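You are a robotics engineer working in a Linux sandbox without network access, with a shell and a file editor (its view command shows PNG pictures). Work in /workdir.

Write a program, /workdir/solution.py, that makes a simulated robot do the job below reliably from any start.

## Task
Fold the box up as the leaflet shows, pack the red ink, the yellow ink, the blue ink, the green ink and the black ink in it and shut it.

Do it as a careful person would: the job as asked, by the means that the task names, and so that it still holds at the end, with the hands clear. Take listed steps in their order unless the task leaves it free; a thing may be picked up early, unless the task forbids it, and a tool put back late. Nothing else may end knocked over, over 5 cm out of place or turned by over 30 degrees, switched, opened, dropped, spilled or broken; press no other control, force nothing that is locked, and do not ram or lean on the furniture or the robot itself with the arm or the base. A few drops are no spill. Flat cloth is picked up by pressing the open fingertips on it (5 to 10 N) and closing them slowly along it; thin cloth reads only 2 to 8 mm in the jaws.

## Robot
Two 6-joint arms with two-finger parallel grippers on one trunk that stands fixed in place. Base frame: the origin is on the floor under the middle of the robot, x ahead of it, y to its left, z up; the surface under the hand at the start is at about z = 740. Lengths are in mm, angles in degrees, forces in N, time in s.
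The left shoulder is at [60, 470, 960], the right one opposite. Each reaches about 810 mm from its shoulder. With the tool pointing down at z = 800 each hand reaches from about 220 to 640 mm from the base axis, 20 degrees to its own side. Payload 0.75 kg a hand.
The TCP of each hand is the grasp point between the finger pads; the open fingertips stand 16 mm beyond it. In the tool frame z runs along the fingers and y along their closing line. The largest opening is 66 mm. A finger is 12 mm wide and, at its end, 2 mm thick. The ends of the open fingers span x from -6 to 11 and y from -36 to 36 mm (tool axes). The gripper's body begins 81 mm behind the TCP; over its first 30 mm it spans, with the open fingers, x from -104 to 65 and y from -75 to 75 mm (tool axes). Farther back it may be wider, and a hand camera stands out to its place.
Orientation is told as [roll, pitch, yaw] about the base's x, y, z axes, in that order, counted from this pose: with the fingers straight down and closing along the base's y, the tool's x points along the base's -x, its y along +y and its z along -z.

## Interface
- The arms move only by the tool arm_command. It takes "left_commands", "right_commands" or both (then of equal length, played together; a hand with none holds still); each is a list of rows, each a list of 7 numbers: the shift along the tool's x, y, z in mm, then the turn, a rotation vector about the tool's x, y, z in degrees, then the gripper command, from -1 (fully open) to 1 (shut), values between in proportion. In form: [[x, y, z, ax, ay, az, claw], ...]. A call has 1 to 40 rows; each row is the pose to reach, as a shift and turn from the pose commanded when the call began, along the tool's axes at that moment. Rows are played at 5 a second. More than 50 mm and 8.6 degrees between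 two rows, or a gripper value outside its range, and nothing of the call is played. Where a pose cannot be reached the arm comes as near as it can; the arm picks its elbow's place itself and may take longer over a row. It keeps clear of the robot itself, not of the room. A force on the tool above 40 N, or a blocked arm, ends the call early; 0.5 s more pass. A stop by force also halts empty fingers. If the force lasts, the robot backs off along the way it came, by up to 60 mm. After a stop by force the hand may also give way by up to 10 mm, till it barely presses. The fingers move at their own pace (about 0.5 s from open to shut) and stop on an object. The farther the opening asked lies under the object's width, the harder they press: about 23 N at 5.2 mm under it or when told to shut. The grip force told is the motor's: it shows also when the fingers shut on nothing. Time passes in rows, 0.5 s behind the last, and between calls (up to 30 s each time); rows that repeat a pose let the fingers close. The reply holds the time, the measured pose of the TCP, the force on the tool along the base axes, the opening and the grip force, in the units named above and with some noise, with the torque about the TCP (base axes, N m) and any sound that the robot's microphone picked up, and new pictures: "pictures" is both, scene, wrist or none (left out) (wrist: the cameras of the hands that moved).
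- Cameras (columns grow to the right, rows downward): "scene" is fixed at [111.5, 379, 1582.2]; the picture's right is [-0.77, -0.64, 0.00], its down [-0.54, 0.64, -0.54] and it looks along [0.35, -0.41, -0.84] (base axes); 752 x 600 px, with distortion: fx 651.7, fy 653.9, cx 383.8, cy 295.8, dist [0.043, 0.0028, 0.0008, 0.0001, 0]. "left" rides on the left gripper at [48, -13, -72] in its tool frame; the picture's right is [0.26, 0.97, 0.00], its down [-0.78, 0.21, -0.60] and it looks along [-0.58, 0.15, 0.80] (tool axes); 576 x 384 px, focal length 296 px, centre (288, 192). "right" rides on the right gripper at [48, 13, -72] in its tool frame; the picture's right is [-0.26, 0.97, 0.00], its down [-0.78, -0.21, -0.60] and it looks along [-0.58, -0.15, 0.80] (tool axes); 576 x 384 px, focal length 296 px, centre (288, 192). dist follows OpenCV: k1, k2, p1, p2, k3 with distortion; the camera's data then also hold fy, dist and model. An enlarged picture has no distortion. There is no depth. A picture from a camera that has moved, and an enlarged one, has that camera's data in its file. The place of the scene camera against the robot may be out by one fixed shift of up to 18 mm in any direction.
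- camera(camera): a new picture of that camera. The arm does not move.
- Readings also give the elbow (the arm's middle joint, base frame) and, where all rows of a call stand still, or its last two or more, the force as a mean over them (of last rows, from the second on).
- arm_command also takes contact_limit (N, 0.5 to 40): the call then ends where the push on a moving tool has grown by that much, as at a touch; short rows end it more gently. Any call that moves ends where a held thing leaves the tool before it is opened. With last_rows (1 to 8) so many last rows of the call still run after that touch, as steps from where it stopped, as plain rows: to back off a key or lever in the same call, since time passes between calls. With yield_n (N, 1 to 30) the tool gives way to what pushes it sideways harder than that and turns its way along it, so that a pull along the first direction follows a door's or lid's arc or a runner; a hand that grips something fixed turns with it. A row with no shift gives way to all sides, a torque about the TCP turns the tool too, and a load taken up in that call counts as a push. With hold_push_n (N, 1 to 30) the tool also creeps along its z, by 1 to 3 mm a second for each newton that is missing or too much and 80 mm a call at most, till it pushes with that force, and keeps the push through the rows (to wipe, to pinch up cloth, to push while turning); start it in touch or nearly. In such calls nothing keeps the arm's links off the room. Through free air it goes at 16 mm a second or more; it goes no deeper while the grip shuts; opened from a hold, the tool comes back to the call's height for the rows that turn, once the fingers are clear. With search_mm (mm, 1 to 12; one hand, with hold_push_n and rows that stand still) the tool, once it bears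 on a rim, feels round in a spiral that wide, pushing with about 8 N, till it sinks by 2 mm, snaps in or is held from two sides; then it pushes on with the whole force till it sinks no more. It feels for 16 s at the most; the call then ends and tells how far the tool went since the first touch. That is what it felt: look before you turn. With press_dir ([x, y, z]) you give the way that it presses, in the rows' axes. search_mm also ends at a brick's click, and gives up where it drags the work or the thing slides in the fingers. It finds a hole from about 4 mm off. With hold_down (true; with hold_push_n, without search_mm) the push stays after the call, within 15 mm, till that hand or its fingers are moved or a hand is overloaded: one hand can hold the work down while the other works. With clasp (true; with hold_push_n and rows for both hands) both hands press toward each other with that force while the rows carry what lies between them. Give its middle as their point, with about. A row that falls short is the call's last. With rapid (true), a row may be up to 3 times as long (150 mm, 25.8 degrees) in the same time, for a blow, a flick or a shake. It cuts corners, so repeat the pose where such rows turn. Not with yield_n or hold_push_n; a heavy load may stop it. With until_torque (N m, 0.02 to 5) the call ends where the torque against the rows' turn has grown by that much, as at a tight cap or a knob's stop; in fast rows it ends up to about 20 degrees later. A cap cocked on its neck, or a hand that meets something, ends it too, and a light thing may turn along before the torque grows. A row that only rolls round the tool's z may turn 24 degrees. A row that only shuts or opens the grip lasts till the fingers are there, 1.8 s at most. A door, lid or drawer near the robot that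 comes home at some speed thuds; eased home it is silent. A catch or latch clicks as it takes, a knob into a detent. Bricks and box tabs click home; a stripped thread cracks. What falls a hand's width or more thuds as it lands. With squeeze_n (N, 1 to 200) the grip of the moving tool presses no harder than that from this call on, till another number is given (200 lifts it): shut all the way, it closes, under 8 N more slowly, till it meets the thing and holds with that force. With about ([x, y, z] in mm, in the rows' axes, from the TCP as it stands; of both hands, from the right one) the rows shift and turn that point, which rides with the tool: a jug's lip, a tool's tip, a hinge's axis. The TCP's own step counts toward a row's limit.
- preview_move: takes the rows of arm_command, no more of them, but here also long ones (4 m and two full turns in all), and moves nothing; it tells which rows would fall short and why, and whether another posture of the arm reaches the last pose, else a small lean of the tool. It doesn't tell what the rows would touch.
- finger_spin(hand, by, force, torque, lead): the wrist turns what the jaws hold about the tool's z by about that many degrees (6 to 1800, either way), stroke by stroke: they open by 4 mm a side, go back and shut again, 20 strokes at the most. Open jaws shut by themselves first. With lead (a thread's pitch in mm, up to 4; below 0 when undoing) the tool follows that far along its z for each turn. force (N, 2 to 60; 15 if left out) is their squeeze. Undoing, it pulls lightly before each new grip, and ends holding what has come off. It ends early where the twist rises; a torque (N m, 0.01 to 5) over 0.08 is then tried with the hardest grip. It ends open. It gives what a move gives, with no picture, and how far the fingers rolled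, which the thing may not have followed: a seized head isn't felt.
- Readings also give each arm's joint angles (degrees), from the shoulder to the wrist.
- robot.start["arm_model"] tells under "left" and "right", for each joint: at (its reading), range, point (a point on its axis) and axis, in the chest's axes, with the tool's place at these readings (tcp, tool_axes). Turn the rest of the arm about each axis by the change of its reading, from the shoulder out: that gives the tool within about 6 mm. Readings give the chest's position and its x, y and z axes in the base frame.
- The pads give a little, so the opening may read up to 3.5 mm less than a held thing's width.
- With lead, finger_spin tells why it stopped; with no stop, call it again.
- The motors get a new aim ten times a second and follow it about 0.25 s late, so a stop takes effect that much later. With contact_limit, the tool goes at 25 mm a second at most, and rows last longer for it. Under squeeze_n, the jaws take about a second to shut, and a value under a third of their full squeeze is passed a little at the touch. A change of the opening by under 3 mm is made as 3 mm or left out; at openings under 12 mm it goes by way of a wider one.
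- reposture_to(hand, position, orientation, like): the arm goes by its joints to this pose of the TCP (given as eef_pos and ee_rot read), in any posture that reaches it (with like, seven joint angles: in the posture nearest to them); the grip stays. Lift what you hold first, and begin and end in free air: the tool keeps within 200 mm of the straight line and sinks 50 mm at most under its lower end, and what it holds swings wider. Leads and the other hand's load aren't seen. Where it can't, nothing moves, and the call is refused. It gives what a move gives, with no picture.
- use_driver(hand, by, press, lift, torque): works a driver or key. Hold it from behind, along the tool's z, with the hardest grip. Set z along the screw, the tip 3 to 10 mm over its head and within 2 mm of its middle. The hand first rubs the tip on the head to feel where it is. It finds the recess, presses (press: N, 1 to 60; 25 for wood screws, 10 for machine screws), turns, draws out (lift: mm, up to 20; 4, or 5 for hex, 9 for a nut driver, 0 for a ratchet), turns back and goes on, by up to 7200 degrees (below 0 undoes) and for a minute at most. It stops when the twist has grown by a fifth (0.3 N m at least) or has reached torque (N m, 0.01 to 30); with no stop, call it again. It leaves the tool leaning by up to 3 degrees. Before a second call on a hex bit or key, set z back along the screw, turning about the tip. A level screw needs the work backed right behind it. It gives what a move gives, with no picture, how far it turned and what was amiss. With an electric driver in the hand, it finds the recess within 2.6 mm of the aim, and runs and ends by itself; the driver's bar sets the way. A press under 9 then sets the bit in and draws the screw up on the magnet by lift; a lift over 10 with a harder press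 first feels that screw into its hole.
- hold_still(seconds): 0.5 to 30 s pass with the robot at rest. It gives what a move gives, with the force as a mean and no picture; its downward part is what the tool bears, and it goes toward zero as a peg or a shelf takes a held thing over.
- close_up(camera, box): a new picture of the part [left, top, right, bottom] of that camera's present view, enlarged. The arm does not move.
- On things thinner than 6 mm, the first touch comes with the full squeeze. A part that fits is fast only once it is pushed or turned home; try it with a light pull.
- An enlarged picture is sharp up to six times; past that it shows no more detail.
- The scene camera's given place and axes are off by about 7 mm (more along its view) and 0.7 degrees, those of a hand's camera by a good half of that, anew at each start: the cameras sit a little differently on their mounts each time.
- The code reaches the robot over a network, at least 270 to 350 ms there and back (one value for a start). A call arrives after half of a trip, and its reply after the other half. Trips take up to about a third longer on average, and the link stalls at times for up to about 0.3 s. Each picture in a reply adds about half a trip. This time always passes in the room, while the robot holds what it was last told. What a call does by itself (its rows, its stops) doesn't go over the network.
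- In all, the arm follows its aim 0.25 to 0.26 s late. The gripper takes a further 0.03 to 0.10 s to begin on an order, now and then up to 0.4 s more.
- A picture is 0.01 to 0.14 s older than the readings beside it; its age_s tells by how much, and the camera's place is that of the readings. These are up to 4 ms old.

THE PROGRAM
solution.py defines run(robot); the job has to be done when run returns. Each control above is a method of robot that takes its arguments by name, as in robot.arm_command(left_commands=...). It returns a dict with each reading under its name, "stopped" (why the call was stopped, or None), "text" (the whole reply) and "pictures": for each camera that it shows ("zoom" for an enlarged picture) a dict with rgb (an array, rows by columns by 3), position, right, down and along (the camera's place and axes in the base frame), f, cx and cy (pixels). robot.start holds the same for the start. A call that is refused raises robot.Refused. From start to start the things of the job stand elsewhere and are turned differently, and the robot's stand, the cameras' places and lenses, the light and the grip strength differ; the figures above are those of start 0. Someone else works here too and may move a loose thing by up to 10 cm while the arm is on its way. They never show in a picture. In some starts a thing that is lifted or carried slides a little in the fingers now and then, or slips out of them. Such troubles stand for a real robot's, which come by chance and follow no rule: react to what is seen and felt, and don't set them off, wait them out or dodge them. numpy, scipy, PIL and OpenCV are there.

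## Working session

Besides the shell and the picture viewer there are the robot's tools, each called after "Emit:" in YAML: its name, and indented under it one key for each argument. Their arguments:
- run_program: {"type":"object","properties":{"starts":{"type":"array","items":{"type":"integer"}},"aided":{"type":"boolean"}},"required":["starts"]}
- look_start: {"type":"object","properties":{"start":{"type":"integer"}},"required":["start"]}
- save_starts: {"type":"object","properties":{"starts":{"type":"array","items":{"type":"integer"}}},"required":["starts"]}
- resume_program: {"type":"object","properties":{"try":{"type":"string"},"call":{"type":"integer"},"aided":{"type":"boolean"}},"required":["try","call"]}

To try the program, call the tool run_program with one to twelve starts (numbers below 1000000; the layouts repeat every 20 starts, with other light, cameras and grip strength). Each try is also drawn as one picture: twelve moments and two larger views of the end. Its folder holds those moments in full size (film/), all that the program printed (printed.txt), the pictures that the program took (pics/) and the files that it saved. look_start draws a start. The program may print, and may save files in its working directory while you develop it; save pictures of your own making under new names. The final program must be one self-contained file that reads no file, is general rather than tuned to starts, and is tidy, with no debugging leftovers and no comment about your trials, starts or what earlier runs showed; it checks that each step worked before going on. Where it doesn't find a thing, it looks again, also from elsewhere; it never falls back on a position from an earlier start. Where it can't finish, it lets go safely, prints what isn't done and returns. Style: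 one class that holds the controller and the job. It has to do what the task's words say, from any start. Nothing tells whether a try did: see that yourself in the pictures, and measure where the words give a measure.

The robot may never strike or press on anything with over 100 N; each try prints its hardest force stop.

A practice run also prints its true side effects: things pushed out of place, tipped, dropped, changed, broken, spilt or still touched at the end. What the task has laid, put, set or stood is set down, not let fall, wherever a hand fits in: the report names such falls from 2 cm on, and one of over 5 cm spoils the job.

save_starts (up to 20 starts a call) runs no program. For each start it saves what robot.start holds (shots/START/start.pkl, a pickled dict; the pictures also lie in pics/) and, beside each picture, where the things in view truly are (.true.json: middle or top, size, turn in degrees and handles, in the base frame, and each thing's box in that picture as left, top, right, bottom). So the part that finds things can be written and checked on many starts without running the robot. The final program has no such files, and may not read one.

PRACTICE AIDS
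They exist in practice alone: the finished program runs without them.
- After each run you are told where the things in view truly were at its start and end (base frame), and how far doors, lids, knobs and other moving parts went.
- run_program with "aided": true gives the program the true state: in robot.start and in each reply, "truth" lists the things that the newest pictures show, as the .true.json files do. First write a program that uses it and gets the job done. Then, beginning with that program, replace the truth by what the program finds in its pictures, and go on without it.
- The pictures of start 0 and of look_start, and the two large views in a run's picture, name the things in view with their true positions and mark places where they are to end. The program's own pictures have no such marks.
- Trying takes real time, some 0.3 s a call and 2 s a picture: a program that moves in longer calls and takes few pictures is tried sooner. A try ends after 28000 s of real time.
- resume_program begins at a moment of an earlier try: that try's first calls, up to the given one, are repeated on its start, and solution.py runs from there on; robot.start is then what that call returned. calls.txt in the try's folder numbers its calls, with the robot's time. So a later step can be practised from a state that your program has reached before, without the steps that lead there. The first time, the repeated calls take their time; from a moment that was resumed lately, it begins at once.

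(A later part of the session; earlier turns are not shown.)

```bash
cd /workdir/dev; cat parts/20_cam* parts/30_calib* parts/40_track*
```

```text
    # ---------------------------------------------------------------- cameras

    @staticmethod
    def camera_pose(picture):
        u, _, v = np.linalg.svd(np.column_stack([picture["right"], picture["down"], picture["along"]]))
        return pose(u @ v, picture["position"])

    @staticmethod
    def project(view, points, camera=None):
        """Pixels and depths of points in a view."""
        p = apply(inverse(view["pose"] if camera is None else camera), points)
        depth = np.maximum(p[..., 2], 1.0)
        x, y = p[..., 0] / depth, p[..., 1] / depth
        if "dist" in view:
            k1, k2, p1, p2, k3 = view["dist"]
            r = np.minimum(x * x + y * y, 1.0)
            scale = 1 + r * (k1 + r * (k2 + r * k3))
            x, y = x * scale + 2 * p1 * x * y + p2 * (r + 2 * x * x), y * scale + p1 * (r + 2 * y * y) + 2 * p2 * x * y
        return np.stack([view["cx"] + view["f"] * x, view["cy"] + view.get("fy", view["f"]) * y], -1), p[..., 2]

    @staticmethod
    def sample(image, pixels, order=1):
        return map_coordinates(image, [pixels[..., 1] - 0.5, pixels[..., 0] - 0.5], order=order, mode="nearest")

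    @staticmethod
    def lookup(image, pixels):
        """All channels of an image at pixels, given as an array of rows of points."""
        if not pixels.size:
            return np.zeros(pixels.shape[:-1] + image.shape[2:], np.float32)
        return cv2.remap(image, np.clip(pixels - 0.5, -9, 9000).astype(np.float32), None, cv2.INTER_LINEAR, borderValue=(0, 0, 1, 0))

    def develop(self, camera, view):
        """Balances a picture's colours on the green table and marks card, table and robot in it."""
        level = np.log(gaussian_filter(view["rgb"].astype(np.float32), (0.8, 0.8, 0)) + 6.0)
        tint = level - level[..., 1:2]
        green = (tint[..., 0] < -0.06) & (tint[..., 0] > -0.35) & (np.abs(tint[..., 2] + 0.12) < 0.2) & (level[..., 1] > 4.5)
        if green.mean() > self.balance[camera][0]:
            self.balance[camera] = green.mean(), (np.median(tint[green], 0) - TABLE_TINT).astype(np.float32)
        view["level"] = level = level - self.balance[camera][1]
        red, blue, light = level[..., 0] - level[..., 1], level[..., 2] - level[..., 1], level.mean(2)
        robot = (light < 4.45) & (blue > -0.22) & (red > -0.08) | (light < 3.55)
        robot = cv2.morphologyEx(robot.astype(np.uint8), cv2.MORPH_OPEN, np.ones((7, 7)))
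        if camera in HANDS:
            for side in (-1, 1):
                corners = [(x, side * (view["opening"] / 2 + y), -back) for back in (0, 72)
                           for x in (-4.8 - 0.35 * back, 4.8 + 0.3 * back) for y in (0.09 * back, 2.7 + 0.31 * back)]
                pixels = self.project(view, corners, inverse(self.tool[camera]) @ self.mount[camera])[0]
                cv2.fillConvexPoly(robot, cv2.convexHull(pixels.astype(np.int32)), 1)
        robot = cv2.dilate(robot, np.ones((5, 5)))
        card = ramp(red, -0.08, 0.1) * ramp(blue, -0.05, -0.11) * (1 - robot)
        table = ramp(red, -0.06, -0.1) * (light > 3.9) * (1 - robot)
        view["clues"] = np.dstack([card, light, robot, table]).astype(np.float32)
        return view

    def hand_view(self, hand):
        """A picture from a hand at rest, with the camera's calibrated pose."""
        reply = self.robot.camera(camera=hand)
        if hand + "_eef_pos" in reply:
            self.note(reply)
        q = self.read_joints(hand)
        return self.develop(hand, dict(reply["pictures"][hand], hand=hand, joints=q, opening=self.reading[hand + "_opening"],
                                       pose=self.links(hand, q + self.offset[hand])[2] @ self.mount[hand]))

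    def scene_view(self, points=None):
        """The scene camera's picture, enlarged to the given points if there are any."""
        if points is None:
            return self.develop("scene", dict(self.robot.camera(camera="scene")["pictures"]["scene"], pose=self.scene_pose))
        pixels, _ = self.project(self.scene, points, self.scene_pose)
        low = np.clip(pixels.min(0), 0, [700, 550]).astype(int)
        high = np.clip(pixels.max(0), low + 50, [752, 600]).astype(int)
        reply = self.robot.close_up(camera="scene", box=[*map(int, low), *map(int, high)])
        return self.develop("scene", dict(reply["pictures"]["zoom"], pose=self.scene_pose))

    def in_picture(self, view, pixels, depth):
        rows, columns = view["rgb"].shape[:2]
        return (depth > 20) & np.all((pixels > 3) & (pixels < [columns - 3, rows - 3]), -1)

    # ---------------------------------------------------------------- calibration on the flat blank

    def match_outline(self, view, camera, box, reach):
        """Finds the blank's edges within `reach` pixels of where they are expected."""
        points, normals = edge_points([OUTLINE] + SLOTS, 5.0)
        pixels, depth = self.project(view, apply(box, points), camera)
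        along = self.project(view, apply(box, points + np.cross(UP, normals)), camera)[0] - pixels
        out = along[:, ::-1] * [-1, 1] / np.maximum(np.linalg.norm(along, axis=1, keepdims=True), 1e-6)
        steps = np.arange(-reach, reach + 0.1, 0.25)
        probes = pixels[:, None] + out[:, None] * steps[:, None]
        image = np.exp(view["level"][..., 0]) if reach < 6 else 300.0 * (view["level"][..., 0] - view["level"][..., 1])
        drop = self.sample(image, probes - 0.7 * out[:, None]) - self.sample(image, probes + 0.7 * out[:, None])
        drop[self.lookup(view["clues"], probes)[..., 2] > 0] = 0
        best = drop.argmax(1)
        seen = self.in_picture(view, pixels, depth) & (self.lookup(view["clues"], pixels[None])[0, :, 2] == 0)
        found = seen & (drop.max(1) > 8) & (best > 0) & (best < len(steps) - 1)
        return points[found], (pixels + out * steps[best][:, None])[found], out[found], seen.sum()

    def edge_errors(self, view, camera, box, match):
        points, pixels, out, _ = match
        return ((self.project(view, apply(box, points), camera)[0] - pixels) * out).sum(1)

    def fit_camera(self, view, box, search):
        """The camera pose at which the flat blank looks as in the view, and the share of its edges that agree."""
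        points, normals = edge_points([OUTLINE], 8.0, 20.0)
        probes = apply(box, [points - 7 * normals, points + 7 * normals])
        cardness = gaussian_filter(view["clues"][..., 0] - view["clues"][..., 3], 3.0)

        def contrast(trial):
            pixels, depth = self.project(view, probes, trial)
            inner, outer = self.lookup(cardness, pixels)
            return (inner - outer)[self.in_picture(view, pixels, depth).all(0)].sum()

        grid = np.linspace(-search, search, 15)
        camera = max((view["pose"] @ small_pose([0, 0, 0, a, b, c]) for a in grid for b in grid for c in grid[1::3]), key=contrast)
        for reach in (16, 12, 8, 8, 5, 3, 2):
            match = self.match_outline(view, camera, box, reach)
            fit = least_squares(lambda x: np.r_[self.edge_errors(view, camera @ small_pose(x), box, match), x / [10, 10, 10, 3, 3, 3]],
                                np.zeros(6), loss="cauchy", f_scale=max(0.5, reach / 5))
            camera = camera @ small_pose(fit.x)
        good = np.abs(fit.fun[:-6]) < 1.0
        return camera, tuple(part[good] for part in match[:3]) + (match[3],), good.sum() / max(match[3], 60)

    def fit_fingers(self, views, camera):
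        """The camera's pose in the fingertips' frame, from the open fingers' silhouette."""
        image = np.max([v["rgb"] for v in views], axis=(0, 3)).astype(np.float32)
        image = cv2.resize(image, None, fx=4, fy=4, interpolation=cv2.INTER_CUBIC)
        finger = (image < 0.6 * np.median(image)).astype(np.uint8)
        distance = (cv2.distanceTransform(1 - finger, cv2.DIST_L2, 0) - cv2.distanceTransform(finger, cv2.DIST_L2, 0)) / 4
        points = []
        for side in (-1, 1):
            for back in np.linspace(1, 20, 10):
                points += [(4.78 + 0.246 * back, side * (35.68 + 0.296 * back), -back),
                           (-4.78 - 0.353 * back, side * (33 + 0.095 * back), -back)]
            points += [(x, side * 33, 0) for x in np.linspace(-3.8, 3.8, 10)]
        x = np.zeros(3)
        for scale in (10, 3, 0.5):
            x = least_squares(lambda v: self.sample(distance, 4 * self.project(views[0], points, shift(*v) @ camera)[0]),
                              x, loss="soft_l1", f_scale=scale).x
        return shift(*x) @ camera

    def solve_calibration(self, views, blank, mounts, on_tips):
        """Sets the joint offsets, the camera mounts and the blank's pose that explain all views; gives the error in pixels."""
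        def unpack(x):
            arms = {h: (x[12 * i:12 * i + 6], mounts[h] @ small_pose(x[12 * i + 6:12 * i + 12])) for i, h in enumerate(HANDS)}
            return arms, blank @ small_pose([*x[24:27], 0, 0, x[27]])

        def errors(x):
            arms, box = unpack(x)
            parts = [x / spread]
            for view in views:
                offset, mount = arms[view["hand"]]
                parts.append(0.15 * self.edge_errors(view, self.links(view["hand"], view["joints"] + offset)[2] @ mount, box, view["match"]))
            return np.concatenate(parts)

        spread = np.r_[np.tile([1, 1.5, 1.5, 3, 3, 4, 1, 1, 1, 0.5, 0.5, 0.5], 2), 25, 25, 1, 4]
        fit = least_squares(errors, np.zeros(len(spread)), method="lm")
        arms, self.box = unpack(fit.x)
        for hand, (offset, mount) in arms.items():
            self.offset[hand], self.mount[hand], self.tool[hand] = offset, mount, mount @ inverse(on_tips[hand])
        return np.sqrt(np.mean(fit.fun[len(spread):] ** 2)) / 0.15

    def find_blank(self):
        """Searches the table for the flat blank with the scene camera, and failing that with each hand's camera."""
        middle = pose(turn(2, 180), [400, -160, self.table])
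        for hand in (None, "right", "left"):
            if hand:
                azimuth = -np.sign(self.shoulder[hand][1]) * 65.0
                self.travel(hand, shift(*middle[:3, 3] - 300 * heading(azimuth, 70)) @ facing(azimuth, 50), FULL_OPEN)
                self.wait(0.5)
            view = self.hand_view(hand) if hand else self.scene_view()
            self.box = self.fit_box([view], self.search_pose([view], middle, {}, 198, 57, 9), {}, {})[0]
            if hand:
                self.park(hand)
            if self.fit_camera(view, self.box, 3)[2] > 0.6:
                return
        raise GiveUp("the flat box cannot be found")

    def view_blank(self, hand, swivel, dip, roll, distance):
        """A picture of the blank from one side, with its edges matched if they can be."""
        side = -np.sign(self.shoulder[hand][1])
        centre = apply(self.box, [0, 30 * side - 10, 0])
        outward = np.degrees(np.arctan2(*(centre - self.shoulder[hand])[1::-1]))
        tree, shape = self.obstacles(), hand_shape(FULL_OPEN)
        for back, ease in sorted(product(range(0, 160, 15), (1.0, 0.75, 0.5, 0.25)), key=lambda option: option[0] - 150 * option[1]):
            target = facing(outward + side * swivel * ease, dip + 15 * (1 - ease), side * roll * ease)
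            target[:3, 3] = centre - distance * unit(target[:3, :3] @ [-0.35, 0, 1]) - back * heading(outward, 0)
            target = self.raised(hand, target, 85)
            if self.at_ease(hand, target) and clearance(tree, target, shape, 40) > 35:
                self.swing(hand, target)
                break
        self.wait(0.5)
        view = self.hand_view(hand)
        _, view["match"], view["share"] = self.fit_camera(view, self.box, 6 if self.offset[hand].any() else 12)
        return view

    def calibrate(self):
        """Learns where the fingertips and all three cameras truly are, from pictures of the flat blank."""
        mounts = dict(self.mount)
        on_tips = {h: inverse(self.tool[h]) @ mounts[h] for h in HANDS}
        for _ in range(3):
            self.find_blank()
            blank, views = self.box, []
            before = inverse(self.fit_camera(self.scene_view(), blank, 3)[0]) @ blank
            for hand in HANDS:
                self.offset[hand], pictures = np.zeros(6), []
                for lookout in BLANK_LOOKOUTS:
                    pictures.append(self.view_blank(hand, *lookout))
                    if pictures[-1]["share"] > 0.5:
                        views.append(pictures[-1])
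                        self.solve_calibration(views, blank, mounts, on_tips)
                self.park(hand)
                on_tips[hand] = self.fit_fingers(pictures, on_tips[hand])
                mounts[hand] = NOMINAL_TOOL @ on_tips[hand]
            if min(sum(view["hand"] == h for view in views) for h in HANDS) < 4:
                continue
            error = self.solve_calibration(views, blank, mounts, on_tips)
            camera, _, share = self.fit_camera(self.scene_view(apply(self.box, np.c_[1.3 * OUTLINE, 0 * OUTLINE[:, 0]])), self.box, 3)
            moved = inverse(before) @ inverse(camera) @ self.box
            self.log("calibration", error, share, [round(v["share"], 2) for v in views], moved[:3, 3], rotation_vector(moved), self.offset, self.box[:3, 3])
            if error < 3.0 and share > 0.6 and np.linalg.norm(moved[:2, 3]) < 4.0 and abs(yaw_of(moved)) < 1.5:
                self.scene_pose, self.table = camera, self.box[2, 3]
                return
        raise GiveUp("the cameras do not agree on where the box lies")

    # ---------------------------------------------------------------- finding the box in any state of folding

    def visible_edges(self, view, box, angles):
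        """The box's edge points that a camera sees: place, way out across the edge, panel, and whether card lies behind."""
        poses = box @ np.array(list(panel_poses(angles).values()))
        use = np.array([True] + [abs(angles.get(name, 0.0)) > 30 for name in CREASES])[EDGE_CREASES]
        panel, eye = EDGE_PANELS[use], view["pose"][:3, 3]
        points = np.einsum("nij,nj->ni", poses[panel, :3, :3], EDGE_POINTS[use]) + poses[panel, :3, 3]
        normals, faces = np.einsum("nij,nj->ni", poses[panel, :3, :3], EDGE_NORMALS[use]), poses[panel, :3, 2]
        distance = np.linalg.norm(points - eye, axis=1, keepdims=True)
        out = np.cross(np.cross(faces, normals), (points - eye) / distance)
        slant = np.linalg.norm(out, axis=1, keepdims=True)
        out *= np.where((out * normals).sum(1, keepdims=True) < 0, -1, 1) / np.maximum(slant, 1e-6)
        points += faces * np.sign((out * faces).sum(1, keepdims=True)) * CARD / 2
        origins = np.einsum("pji,pj->pi", poses[:, :3, :3], eye - poses[:, :3, 3])[:, None]
        rays = ((points + out - eye) / distance) @ poses[:, :3, :3]
        lengths = (CARD / 2 - origins[..., 2]) / np.where(np.abs(rays[..., 2]) < 1e-6, 1e-6, rays[..., 2])
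        cells = np.clip(origins[..., :2] + lengths[..., None] * rays[..., :2] + MAP_CENTRE + 0.5, 0, 2 * MAP_CENTRE - 1).astype(int)
        hit = (PANEL_MAP[cells[..., 1], cells[..., 0]] == np.arange(len(poses))[:, None]) & (lengths > 0)
        nearest = np.where(hit, lengths, np.inf).min(0)
        keep = (nearest > distance[:, 0] - 4.0) & (slant[:, 0] > 0.3) & self.in_picture(view, *self.project(view, points))
        return points[keep], out[keep], panel[keep], np.isfinite(nearest[keep])

    def edge_profiles(self, view, edges, reach):
        """How much the picture looks like each edge at offsets of up to `reach` mm across it; NaN where the robot hides it."""
        points, out, _, inner = edges
        pixels = self.project(view, points)[0]
        steps = np.arange(-reach - 2.0, reach + 2.1, 0.5)
        probes = pixels[:, None] + (self.project(view, points + out)[0] - pixels)[:, None] * steps[:, None]
        card, light, hidden, table = np.moveaxis(self.lookup(view["clues"], probes), -1, 0)
        rim = (card[:, :-8] + card[:, 2:-6] - card[:, 6:-2] - card[:, 8:]) / 2
        fold = np.abs(light[:, 2:-6] - light[:, 6:-2]) / 0.3
        likeness = np.where(inner[:, None], np.maximum(rim, 0.8 * np.tanh(fold)), rim) - 0.5 * table[:, :-8]
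        return steps[4:-4], np.where((hidden[:, :-8] + hidden[:, 8:] > 0.5) & (table[:, :-8] < 0.5), np.nan, likeness)

    def support(self, views, box, angles, slack=2.0):
        """For each edge point in sight, its panel and how well the pictures show it (-0.5 to 1)."""
        panels, values = [], []
        for view in views:
            edges = self.visible_edges(view, box, angles)
            likeness = self.edge_profiles(view, edges, slack)[1].max(1)
            panels.append(edges[2][~np.isnan(likeness)])
            values.append(likeness[~np.isnan(likeness)])
        return np.concatenate(panels), np.concatenate(values)

    def search_pose(self, views, box, angles, span, swivel, step):
        """The place within `span` mm and `swivel` degrees at which the box's silhouette fits best."""
        shifts, turns = np.arange(-span, span + 0.1, step), np.arange(-swivel, swivel + 0.1, step / 3.0)
        grid = np.stack(np.meshgrid(shifts, shifts, 0.0), -1).reshape(-1, 3)
        scores = -0.01 * np.linalg.norm(grid, axis=1) - 0.03 * np.abs(turns)[:, None]
        for view in views:
            points, out, _, inner = self.visible_edges(view, box, angles)
            for way, sign in ((-0.8 * step, 1), (0.8 * step, -1)):
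                probes = (points + way * out)[~inner][::max(2, int(step / 2))]
                for row, angle in enumerate(turns if len(probes) else ()):
                    clues = self.lookup(view["clues"], self.project(view, apply(hinge(box[:3, 3], 2, angle), probes) + grid[:, None])[0])
                    scores[row] += sign * (clues[..., 0] - clues[..., 3]).sum(1)
        row, column = np.unravel_index(scores.argmax(), scores.shape)
        return shift(*grid[column]) @ hinge(box[:3, 3], 2, turns[row]) @ box

    def search_angle(self, views, box, angles, name, low, high):
        """The angle of one crease at which the pictures show the box best."""
        options = np.arange(low, high, 2.0 if name in ("back wall", "lid", "front wall") else 4.0)
        scores = [(self.support(views, box, {**angles, name: a}, 2.5)[1] - 0.3).sum() - 0.03 * abs(a - angles.get(name, 0.0)) for a in options]
        return options[np.argmax(scores)]

    def refine(self, views, box, angles, reaches):
        """Fits the box's place and its creases to the edges nearby; each camera may be a little off."""
        start, first = box, np.array([angles.get(name, 0.0) for name in CREASES])
        spread = np.r_[8.0, 8.0, 3.0, np.where((first == 0) | [name in self.set_creases for name in CREASES], 0.05, 6.0), np.repeat([view.get("doubt", 1.5) for view in views], 3)]
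        x = np.zeros(len(spread))
        for reach in reaches:
            poses = panel_poses(angles)
            axes = np.array([(box @ poses[name])[:3, :3] @ np.cross([*PANELS[name][2], 0], UP) for name in CREASES])
            pivots = np.array([apply(box @ poses[name], [*PANELS[name][1], CARD / 2]) for name in CREASES])
            rows, errors, weights = [], [], []
            for number, view in enumerate(views):
                columns = slice(3 + len(CREASES) + 3 * number, 6 + len(CREASES) + 3 * number)
                view = dict(view, pose=shift(*x[columns]) @ view["pose"])
                points, out, panel, inner = edges = self.visible_edges(view, box, angles)
                steps, likeness = self.edge_profiles(view, edges, reach)
                likeness = np.nan_to_num(likeness) * np.exp(-0.5 * (steps / reach) ** 2)
                peak = np.maximum(likeness - 0.8 * likeness.max(1, keepdims=True), 0) * (np.abs(steps - steps[likeness.argmax(1)][:, None]) < 2)
                row = np.zeros((len(points), len(x)))
                row[:, :2], row[:, columns] = out[:, :2], -out
                row[:, 2] = np.radians(np.cross(points - box[:3, 3], out)[:, 2])
                row[:, 3:3 + len(CREASES)] = np.radians((np.cross(points[:, None] - pivots, out[:, None]) * axes).sum(2)) * HANGS_ON[panel]
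                rows.append(row)
                errors.append(peak @ steps / np.maximum(peak.sum(1), 1e-6))
                weights.append(np.clip(likeness.max(1) - 0.25, 0, 1) * np.where(inner, 0.15, 0.4))
            rows, errors, weights, change = np.vstack(rows), np.concatenate(errors), np.concatenate(weights), np.zeros(len(x))
            for _ in range(4):
                weighted = rows.T * (weights / (1 + ((errors - rows @ change) / (0.3 * reach + 0.3)) ** 2))
                change = np.linalg.solve(weighted @ rows + np.diag(spread**-2.0), weighted @ errors - x / spread**2)
            x += change
            box = shift(x[0], x[1]) @ hinge(start[:3, 3], 2, x[2]) @ start
            angles = {name: a + d for name, a, d in zip(CREASES, first, x[3:]) if a != 0}
        return box, angles

    def fit_box(self, views, box, angles, creases):
        """The box's place and angles, searching the given creases over their ranges; and the share of edges that agree."""
        box = self.search_pose(views, box, angles, 12.0, 5.0, 3.0)
        for name, (low, high) in creases.items():
            angles = {**angles, name: self.search_angle(views, box, angles, name, low, high)}
        box, angles = self.refine(views, box, angles, (6, 5, 4, 3, 3, 2, 2))
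        values = self.support(views, box, angles)[1]
        return box, angles, (values > 0.35).sum() / max(len(values), 100)

    def find_box(self, *names):
        """Looks at the box with all free cameras, and searches the angles of the named creases anew. Tells how far it had moved."""
        self.wait(0.5)
        corners = np.vstack([apply(panel, np.c_[PANELS[name][3], 0 * PANELS[name][3][:, 0]]) for name, panel in panel_poses(self.angles).items()])
        views = [self.hand_view(h) for h in HANDS if self.holding[h] is None and np.linalg.norm(self.target(h)[:3, 3] - self.box[:3, 3]) < 400]
        views.append(self.scene_view(apply(self.box, block(corners.min(0) - 20, corners.max(0) + 30, 500))))
        creases = {name: RANGES.get(name, (0, 120)) for name in names}
        box, angles, share = self.fit_box(views, self.box, self.angles, creases)
        if share < 0.75:
            loose = {name: RANGES.get(name, (0, 120)) for name in CREASES if name in angles and name not in self.set_creases}
            options = [(box, angles, share), self.fit_box(views, box, angles, {**loose, **creases})]
            if options[1][2] < 0.75:
                start = self.search_pose(views + [self.scene_view()], self.box, self.angles, 126, 45, 9)
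                options.append(self.fit_box(views, start, self.angles, creases))
            box, angles, share = max(options, key=lambda option: (self.support(views, *option[:2])[1] - 0.3).sum())
        self.log_box(box, angles, share, names)
        if share < 0.55:
            raise GiveUp("the box is not seen well enough")
        way, self.angles = inverse(self.box) @ box, angles
        self.place_box(box)
        return np.linalg.norm(way[:2, 3]) + 2.5 * abs(yaw_of(way))

    def place_box(self, box):
        """Notes a new pose of the box, and of the pots in it."""
        self.inks.update({colour: apply(box @ inverse(self.box), self.inks[colour]) for colour in self.packed})
        self.box = box

    def check_box(self):
        """Looks at the box just before a hand goes to it."""
        if self.find_box() > 25.0:
            raise GiveUp("the box has moved")
```

```bash
cd /workdir/dev; cat parts/45_inks* parts/50_hold* parts/60_fold*
```

```text
    # ---------------------------------------------------------------- finding the inks

    def from_above(self, view, image, height):
        """An image of a view laid out on the table map, for things at this height over the table."""
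        pixels, depth = self.project(view, TABLE_MAP + (self.table + height) * UP)
        return self.lookup(image, np.where(self.in_picture(view, pixels, depth)[..., None], pixels, -9.0))

    @staticmethod
    def ink_colours(view):
        """For each ink, how much each pixel has its colour."""
        red, green, blue = np.moveaxis(view["level"], -1, 0)
        return {"red": ramp(red - green, 0.3, 0.55),
                "yellow": ramp(np.minimum(red, green) - blue, 0.33, 0.65) * ramp(green - red, -0.3, -0.22) * ramp(green, 4.5, 4.8),
                "blue": ramp(blue - np.maximum(red, green), 0.15, 0.3),
                "green": ramp(np.minimum(green - red - 0.15, green - blue), 0.12, 0.25),
                "black": ramp(green, 4.75, 4.25) * ramp(red - green, -0.1, -0.04) * ramp(np.ptp(view["level"], axis=2), 0.5, 0.38)}

    def spot_inks(self, view):
        """The pots that a view shows, as a pale label on a coloured disc: how far each is from the camera, and its place."""
        pale = view["level"].min(2)
        above, found = self.from_above(view, pale, POT_HEIGHT), {}
        x, y = MAP_STEP * np.mgrid[-14:15, -14:15]
        radius, angles, contrasts = np.hypot(x, y), np.radians(np.arange(0, 180, 15)), []
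        mean = lambda image, kernel: cv2.filter2D(image, -1, kernel / kernel.sum())
        for angle in angles:
            across = x * np.cos(angle) + y * np.sin(angle)
            flanks = [mean(above, (side * across > 7) & (radius < 17)) for side in (-1, 1)]
            contrasts.append(mean(above, (np.abs(across) < 4) & (radius < 15)) - np.maximum(*flanks))
        around = mean(self.from_above(view, view["clues"][..., 0] + view["clues"][..., 3], POT_HEIGHT), (radius > 22) & (radius < 28))
        for colour, mask in self.ink_colours(view).items():
            disc = self.from_above(view, mask, POT_HEIGHT)
            score = mean(disc, radius < 18) - 0.5 * mean(disc, (radius > 22) & (radius < 28))
            score *= np.sqrt(np.clip(np.max(contrasts, 0), 0, 1)) * (0.2 + around)
            for _ in range(4):
                row, column = np.unravel_index(score.argmax(), score.shape)
                if score[row, column] < 0.06:
                    break
                spot = self.fit_pot(view, pale, mask, TABLE_MAP[row, column], angles[np.argmax([c[row, column] for c in contrasts])])
                if spot is not None:
                    found[colour] = np.linalg.norm(spot - view["pose"][:3, 3]), spot
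                    break
                score[max(row - 8, 0):row + 9, max(column - 8, 0):column + 9] = 0
        return found

    def fit_pot(self, view, pale, mask, spot, angle):
        """The middle of a pot's foot from the label and the disc on its top, or None if no pot is there."""
        spot = np.r_[spot[:2], self.table + CARD * self.in_box(spot)]
        top = np.stack([*np.mgrid[-25:26, -25:26], np.full((51, 51), POT_HEIGHT)], -1)
        radius, blur = np.hypot(top[..., 0], top[..., 1]), 0.4 + np.linalg.norm(spot - view["pose"][:3, 3]) / view["f"]
        label = ramp(np.abs(top[..., 0]) - 5.0, blur, -blur) * ramp(np.abs(top[..., 1]) - 15.2, blur, -blur)
        disc, image = ramp(radius - 19.5, blur, -blur) * (1 - label), np.dstack([np.exp(pale), mask])

        def likeness(x):
            seen = self.lookup(image, self.project(view, spot + [x[0], x[1], 0] + top @ turn(2, x[2]).T)[0])
            return correlation(seen[radius < 18, 0], label[radius < 18]), correlation(seen[radius < 25, 1], disc[radius < 25])

        start = np.array([0.0, 0.0, np.degrees(angle)])
        fit = minimize(lambda x: -sum(likeness(x)), start, method="Nelder-Mead",
                       options=dict(initial_simplex=np.vstack([start, start + np.diag([2, 2, 6])]), xatol=0.2, fatol=0.003))
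        return spot + [*fit.x[:2], 0] if likeness(fit.x)[0] > 0.8 and -fit.fun > 1.56 else None

    def find_leaflet(self, view):
        """Notes how far away the foot of the leaflet stands, and how far it reaches to the left."""
        red, green, blue = np.moveaxis(self.from_above(view, view["level"], 0.0), -1, 0)
        _, _, hidden, table = np.moveaxis(self.from_above(view, view["clues"], 0.0) > 0.5, -1, 0)
        paper = (green > np.median(green[table]) + 0.2) & (red - green > -0.06) & (blue - green > -0.16)
        foot = cv2.morphologyEx((table[:-8] & paper[6:-2] & paper[8:]).astype(np.uint8), cv2.MORPH_OPEN, np.ones((1, 9)))
        row = np.argmax(foot.sum(1) * (TABLE_MAP[:-8, 0, 0] > 480))
        if foot[row].sum() * MAP_STEP > 80:
            middle = int(np.median(np.nonzero(foot[row])[0]))
            beside = np.convolve((paper | hidden)[row + 5:row + 15, middle:].any(0), np.ones(7), "same") == 0
            self.leaflet = TABLE_MAP[row + 3, middle + np.r_[beside[:-1], True].argmax() - 3, :2]

    def in_box(self, spot):
        x, y, _ = apply(inverse(self.box), spot)
        return abs(x) < 80 and abs(y) < 58

    def note_inks(self, views):
        """Takes each pot's place from the nearest view that shows it, notes where the table is bare, and tells which pots were seen."""
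        sightings = {}
        for view in views:
            self.bare |= cv2.morphologyEx((self.from_above(view, view["clues"], 0.0)[..., 3] > 0.5).astype(np.uint8), cv2.MORPH_CLOSE, np.ones((9, 9)))
            for colour, sighting in self.spot_inks(view).items():
                sightings.setdefault(colour, []).append(sighting)
        self.inks.update({colour: min(seen, key=lambda sighting: sighting[0])[1] for colour, seen in sightings.items()})
        return set(sightings)

    def survey_inks(self, wanted=INKS):
        """Looks for the pots with the scene camera and from above, from one place after another till all are seen."""
        seen = self.note_inks([self.scene_view()])
        for hand, x, y, azimuth in INK_LOOKOUTS:
            self.park(OTHER[hand])
            self.travel(hand, pose(None, [x, y, self.table + 230.0]) @ facing(azimuth, 70), FULL_OPEN)
            self.wait(0.5)
            seen |= self.note_inks([self.hand_view(hand), self.scene_view()])
            if seen >= set(wanted):
                return
        raise GiveUp(f"the {' and the '.join(sorted(set(wanted) - seen))} ink cannot be found")

    # ---------------------------------------------------------------- holding and sliding the box

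    def at(self, local, opening=None, force=(0.0, 0.0, 0.0)):
        """A waypoint from a pose and a force in the box's frame."""
        return Waypoint(self.box @ local, opening, self.box[:3, :3] @ force)

    def station(self, name):
        return pose(turn(2, 180), [*STATIONS[name], self.table])

    def obstacles(self, skip=None, panels=True):
        """A search tree over the robot's stand, the leaflet, the pots and the box's standing panels."""
        leaning = shift(*self.leaflet, self.table) @ pose(turn(1, 25))
        parts = [block((100, -500, 800), (182, 400, 835), 14), apply(leaning, block((-4, -520, 0), (-4, 8, 330), 10))]
        for name, panel in panel_poses(self.angles).items() if panels else ():
            cells = np.argwhere(PANEL_MAP[::3, ::3] == list(PANELS).index(name))[:, ::-1] * 3 - MAP_CENTRE
            points = apply(panel, np.c_[cells, np.full(len(cells), CARD / 2)])
            parts.append(apply(self.box, points[points[:, 2] > 6]))
        ring = np.array([heading(a, 0) * r + z * UP for a in range(0, 360, 12) for r, z in ((POT_RADIUS, 10), (POT_RADIUS, POT_HEIGHT), (12, POT_HEIGHT))])
        parts += [spot + ring for colour, spot in self.inks.items() if colour != skip]
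        return cKDTree(np.vstack(parts))

    def hold(self, hand, spot, attitude, force, opening=0.0):
        """Presses the fingertips on a flat part of the box. Set apart, they also keep it from turning."""
        touch = shift(*spot, CARD + 2) @ attitude
        if self.holding[hand] != spot:
            self.travel(hand, self.box @ shift(z=70) @ touch, opening)
            self.check_box()
            self.holding[hand] = spot
            self.move(hand, self.at(shift(z=20) @ touch), step=16)
            self.move(hand, self.at(touch), self.at(touch, force=(0, 0, force[2])), step=8)
        self.lean_on(hand, force)

    def lean_on(self, hand, force):
        self.move(hand, Waypoint(self.target(hand), None, self.box[:3, :3] @ force))

    def let_go(self, hand):
        """Lifts a hand straight up off the box, if it holds it."""
        if self.holding[hand] == "wall":
            self.move(hand, self.target(hand))
            self.grip(hand, 26, 4)
        if self.holding[hand]:
            self.move(hand, self.target(hand), self.rise(hand, 20), step=10)
            self.move(hand, self.rise(hand, 60), self.rise(hand, 120))
        self.holding[hand] = None

    def stand_by(self):
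        self.travel("right", self.within_reach("right", self.box @ shift(40, 140, 150) @ facing(270, 65, 0)), FULL_OPEN, 130)

    def slide(self, hands, goal, force=12.0):
        """Drags the box to a pose with the hands that hold it down."""
        spots = {h: apply(inverse(self.box), self.where(h)[:3, 3]) for h in hands}
        turned = {h: (goal @ inverse(self.box) if self.opening[h] else np.eye(4)) @ self.target(h) for h in hands}
        lag = {h: np.zeros(3) for h in hands}
        for _ in range(3):
            plans = {}
            for hand in hands:
                here = self.target(hand)
                end = np.r_[(apply(goal, spots[hand]) + lag[hand])[:2], here[2, 3]]
                pull = 5.0 * unit(end - here[:3, 3] + 1e-6)
                plans[hand] = [Waypoint(here, None, -force * UP)]
                plans[hand] += [Waypoint(blend(here, pose(turned[hand][:3, :3], end), s), None, pull - force * UP) for s in np.linspace(0.1, 1, 10)]
                plans[hand].append(Waypoint(plans[hand][-1].pose, None, -force * UP))
            self.play({h: self.plan(h, plans[h], 40.0) for h in hands})
            short = {h: (apply(goal, spots[h]) - self.where(h)[:3, 3]) * [1, 1, 0] for h in hands}
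            if max(np.linalg.norm(v) for v in short.values()) < 4.0:
                break
            lag = {h: np.clip(lag[h] + short[h], -12, 12) for h in hands}
        self.place_box(shift(*-np.mean(list(short.values()), 0)) @ goal)

    def dragging_attitude(self, hand, spot, goal):
        """The steepest roomy attitude, in the box's frame, at which a hand can hold a spot all the way to a goal; or None."""
        tree, shape, options = self.obstacles(panels=False), hand_shape(0.0), []
        inward = -np.sign(self.shoulder[hand][1])
        for azimuth, dip in product(range(100, 20, -15), (60, 54, 48, 42, 36)):
            attitude = facing(inward * azimuth, dip)
            poses = [shift(*apply(blend(self.box, goal, s), [*spot, CARD])) @ attitude for s in (0.0, 0.5, 1.0)]
            if all(self.at_ease(hand, p) and self.at_ease(hand, shift(z=70) @ p) for p in poses):
                room = min(clearance(tree, p, shape, 20.0) for p in poses)
                options.append((room + 0.2 * dip + 0.03 * azimuth, pose(self.box[:3, :3].T) @ attitude))
        return max(options, key=lambda option: option[0])[1] if options else None

    def drag(self, station, choices):
        """Drags the box toward a station as far as it goes at once, by the first choice of spots that the hands reach."""
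        for spots, share in product(choices, (1.0, 0.5)):
            goal = blend(self.box, station, share)
            if len(spots) == 1:
                goal[:3, :3] = self.box[:3, :3]
            attitudes = {hand: self.dragging_attitude(hand, spot, goal) for hand, spot in spots.items()}
            if all(attitude is not None for attitude in attitudes.values()):
                break
        else:
            raise OutOfReach("no hand reaches the box")
        for hand, spot in spots.items():
            self.hold(hand, spot, attitudes[hand], (0, 0, -11))
        self.slide(list(spots), goal, 14.0)
        self.let_go("right")
        self.let_go("left")
        self.find_box()

    def lies_at(self, name, slack=14.0):
        way = inverse(self.box) @ self.station(name)
        return np.linalg.norm(way[:2, 3]) < slack and abs(yaw_of(way)) < slack / 3.0

    def bring(self, name):
        """Drags the box with both hands to a station, with its front to the left."""
        for _ in range(4):
            if self.lies_at(name):
                return
            self.stand_by()
            self.let_go("left")
            self.drag(self.station(name), ({"left": (0, -140), "right": (0, 130)}, {"right": (0, 20)}, {"left": (0, -50)}))
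        if not self.lies_at(name, 25.0):
            raise GiveUp("the box does not slide to its place")

    # ---------------------------------------------------------------- folding the tray

    def scoop(self, hand, name, station, width, attitude, top, pry, setting, sway=0.0):
        """Pries a flat panel off the table with one finger, bends it past its place and lets the crease set."""
        _, origin, way, _ = PANELS[name]
        frame = pose(np.column_stack([[*way, 0], np.cross(UP, [*way, 0]), UP]), [*np.where(np.abs(way) > 0, origin, station), 0])
        lever, radius = 2.0 + 150.0 / width, width - 15

        def point(x, z, push=0.0, lift=0.0):
            leaning = turn(frame[:3, 1], sway * ramp(z, 60.0, 85.0))
            return self.at(pose(leaning, apply(frame, [x, 0, z])) @ attitude, FULL_OPEN, frame[:3, :3] @ [-push, 0, lift])

        def arc(distance, angle, inward=0.0, onward=0.0):
            c, s = np.cos(np.radians(angle)), np.sin(np.radians(angle))
            return point(distance * c, low + distance * s, inward * c + onward * s, onward * c - inward * s)

        self.travel(hand, point(width + 14, 50).pose, FULL_OPEN)
        self.check_box()
        self.move(hand, point(width + 9, 8), point(width + 9, 0, lift=-2), step=9)
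        low = (inverse(self.box) @ self.where(hand) @ inverse(attitude))[2, 3]
        self.trace(hand, "down", frame, attitude)
        if self.angles.get(name, 0.0) < 12:
            self.move(hand, point(width + 9, low, 2, -3), point(width - 1, low, 4, -3), point(width - 1, low, 13, -3), step=3)
            self.trace(hand, "in", frame, attitude)
            self.move(hand, *[arc(width - 1, a, 13, min(lever, 0.5 * a)) for a in np.linspace(0, pry, int(pry / 2.2))], step=6)
            self.trace(hand, "pried", frame, attitude)
            self.wait(1.5)
            self.move(hand, arc(width, pry - 2), arc(width + 10, pry - 6), point(width + 8, 8), point(width + 8, low + 1), step=9)
            self.trace(hand, "popped", frame, attitude)
        self.move(hand, point(width - 4, low + 1, 1), point(width - 5, low + 1, 4), step=5)
        self.trace(hand, "under", frame, attitude)
        self.move(hand, *[arc(np.interp(a, [0, 50], [width - 6, radius]), a, np.interp(a, [30, 70, 105, 130], [5, 0, 0, 4]),
                              lever * np.interp(a, [70, 130], [1, 1.6])) for a in np.linspace(7, top, int(top / 7))], step=12)
        self.trace(hand, "top", frame, attitude)
        self.wait(setting)
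        self.move(hand, *[arc(radius, a) for a in np.linspace(top, 90, 5)], point(0.8 * radius, radius + 4), point(0.9 * radius, radius + 37), step=14)
        self.move(hand, self.rise(hand, 130))
        self.find_box(name)

    def fold_side(self, side):
        """Stands a side up with the right hand while the left holds the floor down."""
        name, spot = SIDES[side] + " side", (0, -52)
        if self.holding["left"] == spot and not self.lies_at(name, 8.0):
            self.slide(["left"], self.station(name), 13.0)
            self.find_box()
        self.bring(name)
        if not self.holding["left"]:
            self.stand_by()
        self.hold("left", spot, facing(108, 50), (7 * side, 0, -22), 60.0)
        if side < 0:
            self.scoop("right", name, 30, 48.3, scooping((-1, 0), 15, 0, -1), 148, 26, 15)
        else:
            self.scoop("right", name, 42, 48.3, scooping((1, 0), 14, 3, -1, 15), 142, 26, 15)

    def hold_for_ears(self, side):
        spot = (-30, -160) if side > 0 else (45, -160)
        self.bring("near side" if side > 0 else "far ears")
        if self.holding["left"] != spot:
            self.stand_by()
        self.hold("left", spot, facing(80, 50, -90), (0, 0, -16))

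    def fold_ear(self, side, end):
        """Sweeps an ear round into the box with a fingertip of the right hand, low down, and lets the crease set."""
        wall, ear = SIDES[side] + " side", f"{SIDES[side]} {ENDS[end]} ear"
        finger, opening, top = 1 if side < 0 < end else -1, 34.0, 140.0

        def point(angle, push=0.0, gap=0.0, lift=0.0):
            panel = panel_poses({wall: np.interp(angle, [0, 70], [min(self.angles[wall], 82), 76]), ear: angle})[ear]
            facing_panel = panel_poses({wall: 80.0, ear: np.clip(angle, 15, 125)})[ear]
            attitude = pose(facing_panel[:3, :3]) @ aim([0, 0, 0], [-side, 0, 0.1], [0, 0, finger]) @ shift(y=finger * opening / 2)
            touch = self.at(shift(*apply(panel, [side * (104.0 + lift), end * 112.0, -gap - 1.0])) @ attitude, opening, push * panel[:3, 2])
            return touch._replace(pose=self.within_reach("right", touch.pose)) if lift else touch

        self.hold_for_ears(side)
        self.travel("right", point(0, gap=20, lift=60).pose, opening, 110)
        self.check_box()
        self.move("right", point(0, gap=20, lift=50), point(0, gap=18, lift=5), point(0, gap=2), *[point(a, 3) for a in np.linspace(10, 40, 4)], step=10)
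        self.move("right", *[point(a, 3) for a in np.linspace(50, top, 10)], step=12)
        self.trace("right", "ear")
        self.wait(SETTING_TIME)
        self.move("right", *[point(a) for a in np.linspace(top - 15, 85, 4)], point(85, gap=14), point(85, gap=14, lift=60), step=16)
        self.move("right", self.rise("right", 130))
        self.find_box(ear, wall)

    def nudge_side(self, side):
        """Pushes a side upright, so that it comes to rest as high as its crease lets it."""
        attitude = scooping((side, 0), 12, 0, -1)
        self.hold_for_ears(side)
        self.travel("right", self.box @ shift(side * 128, 0, 36) @ attitude, FULL_OPEN)
        self.move("right", self.at(shift(side * 91, 0, 36) @ attitude, None, (-3 * side, 0, 0)), step=8)
        self.trace("right", "nudged")
        self.wait(2)
        self.move("right", self.at(shift(side * 115, 0, 36) @ attitude), self.rise("right", 120), step=12)
        self.find_box(SIDES[side] + " side")

    def raise_front(self):
        """Scoops the front wall up with the left hand while the right holds the floor down."""
        if self.angles.get("front wall", 0.0) < 5:
            self.bring("front wall")
        if self.holding["right"] != (0, 20):
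            self.travel("left", self.box @ shift(0, -200, 130) @ facing(90, 60), FULL_OPEN)
        self.hold("right", (0, 20), facing(270, 48, 90), (0, -5, -18))
        self.scoop("left", "front wall", 0, 101.7, scooping((0, -1), 17, 0, -1), 88, 36, SETTING_TIME, 18)

    def straddle(self, y, z, opening, lean=0.0, force=(0.0, 0.0, 0.0)):
        """A waypoint for the left hand astride the front wall, from the place of its inner fingertip."""
        return self.at(shift(48, y, z) @ scooping((0, -1), lean, 0, -1, 0, opening) @ shift(y=opening), opening, force)

    def jaws(self, wall, top, inner, lean, opening, push, gap=0.0):
        """A waypoint with the left hand's inner fingertip on the inner wall, for the three creases' angles."""
        panel = panel_poses({"front wall": wall, "wall top": top, "inner wall": inner})["inner wall"]
        return self.straddle(*apply(panel, [0, -157.0, -gap])[1:], opening, lean, push * panel[:3, 2])

    def roll_front(self):
        """Rolls the front wall over the ears between the left hand's fingers and wipes it down till its tabs click."""
        roll = ("front wall", "wall top", "inner wall")
        if self.holding["right"] != (0, 20):
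            self.travel("left", self.box @ shift(0, -200, 150) @ facing(90, 60), FULL_OPEN)
        self.hold("right", (0, 20), facing(270, 48, 90), (0, 0, -12))
        if not self.lies_at("roll"):
            self.slide(["right"], self.station("roll"))
        self.lean_on("right", (0, -4, -18))
        wall, top, inner = [self.angles.get(name, 0.0) for name in roll] if self.angles["front wall"] < 80 else (82.0, 68.0, 10.0)
        first = (wall, top, inner, np.interp(top + inner, [0, 40], [40, 28]), 30, 0, 6)
        self.travel("left", shift(y=40) @ self.jaws(*first).pose, 30, 140)
        self.check_box()
        self.move("left", self.jaws(*first), step=8)
        if top < 25:
            self.move("left", *[self.jaws(*w) for w in BENDING if w[0] > wall + 4], step=6)
            self.trace("left", "bent")
            self.wait(4)
            self.move("left", *[self.jaws(*w) for w in EASING], step=10)
            self.trace("left", "eased")
            top = inner = 0.0
        self.move("left", *[self.jaws(*w) for w in ROLLING if w[1] + w[2] > top + inner or w[0] > 82], step=6)
        self.trace("left", "rolled")
        attitude, self.holding["right"] = facing(275, 48, 90), (0, 62)
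        self.move("right", self.target("right"), *[self.at(shift(0, y, z) @ attitude) for y, z in ((40, 15), (62, 12), (62, 5))],
                  self.at(shift(0, 62, 5) @ attitude, None, (0, 0, -9)), step=10)
        self.wipe_tabs_home()
        self.let_go("left")
        self.let_go("right")
        self.find_box(*roll[:1 if self.clicks else 3])
        if self.angles["front wall"] < 80:
            self.clicks, self.set_creases = 0, set()

    def wipe_tabs_home(self):
        """Pinches the rolled wall and wipes its inner side down, harder each time, till both tabs have clicked."""
        self.holding["left"], grasp = "wall", [self.straddle(*w) for w in PINCHING]
        for _ in range(4):
            with suppress(Stopped):
                self.move("left", *grasp, step=5)
                self.lean_on("right", (0, 0, -3))
                self.wait(1)
                self.trace("left", "pinched")
                for force in (10, 16, 22):
                    if self.clicks < 2:
                        self.move("left", self.straddle(-67, 5, 2, 0, (0, -5, -force)))
                        self.wait(1)
                        self.trace("left", f"wiped {force}")
            if self.clicks < 2:
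                self.move("left", self.straddle(-67, 5, 2), self.straddle(-58, 7, 20), self.straddle(-58, 14, 20), step=5)
            if self.clicks >= 2:
                return
            grasp = [self.straddle(-66, 14, 2)]
```

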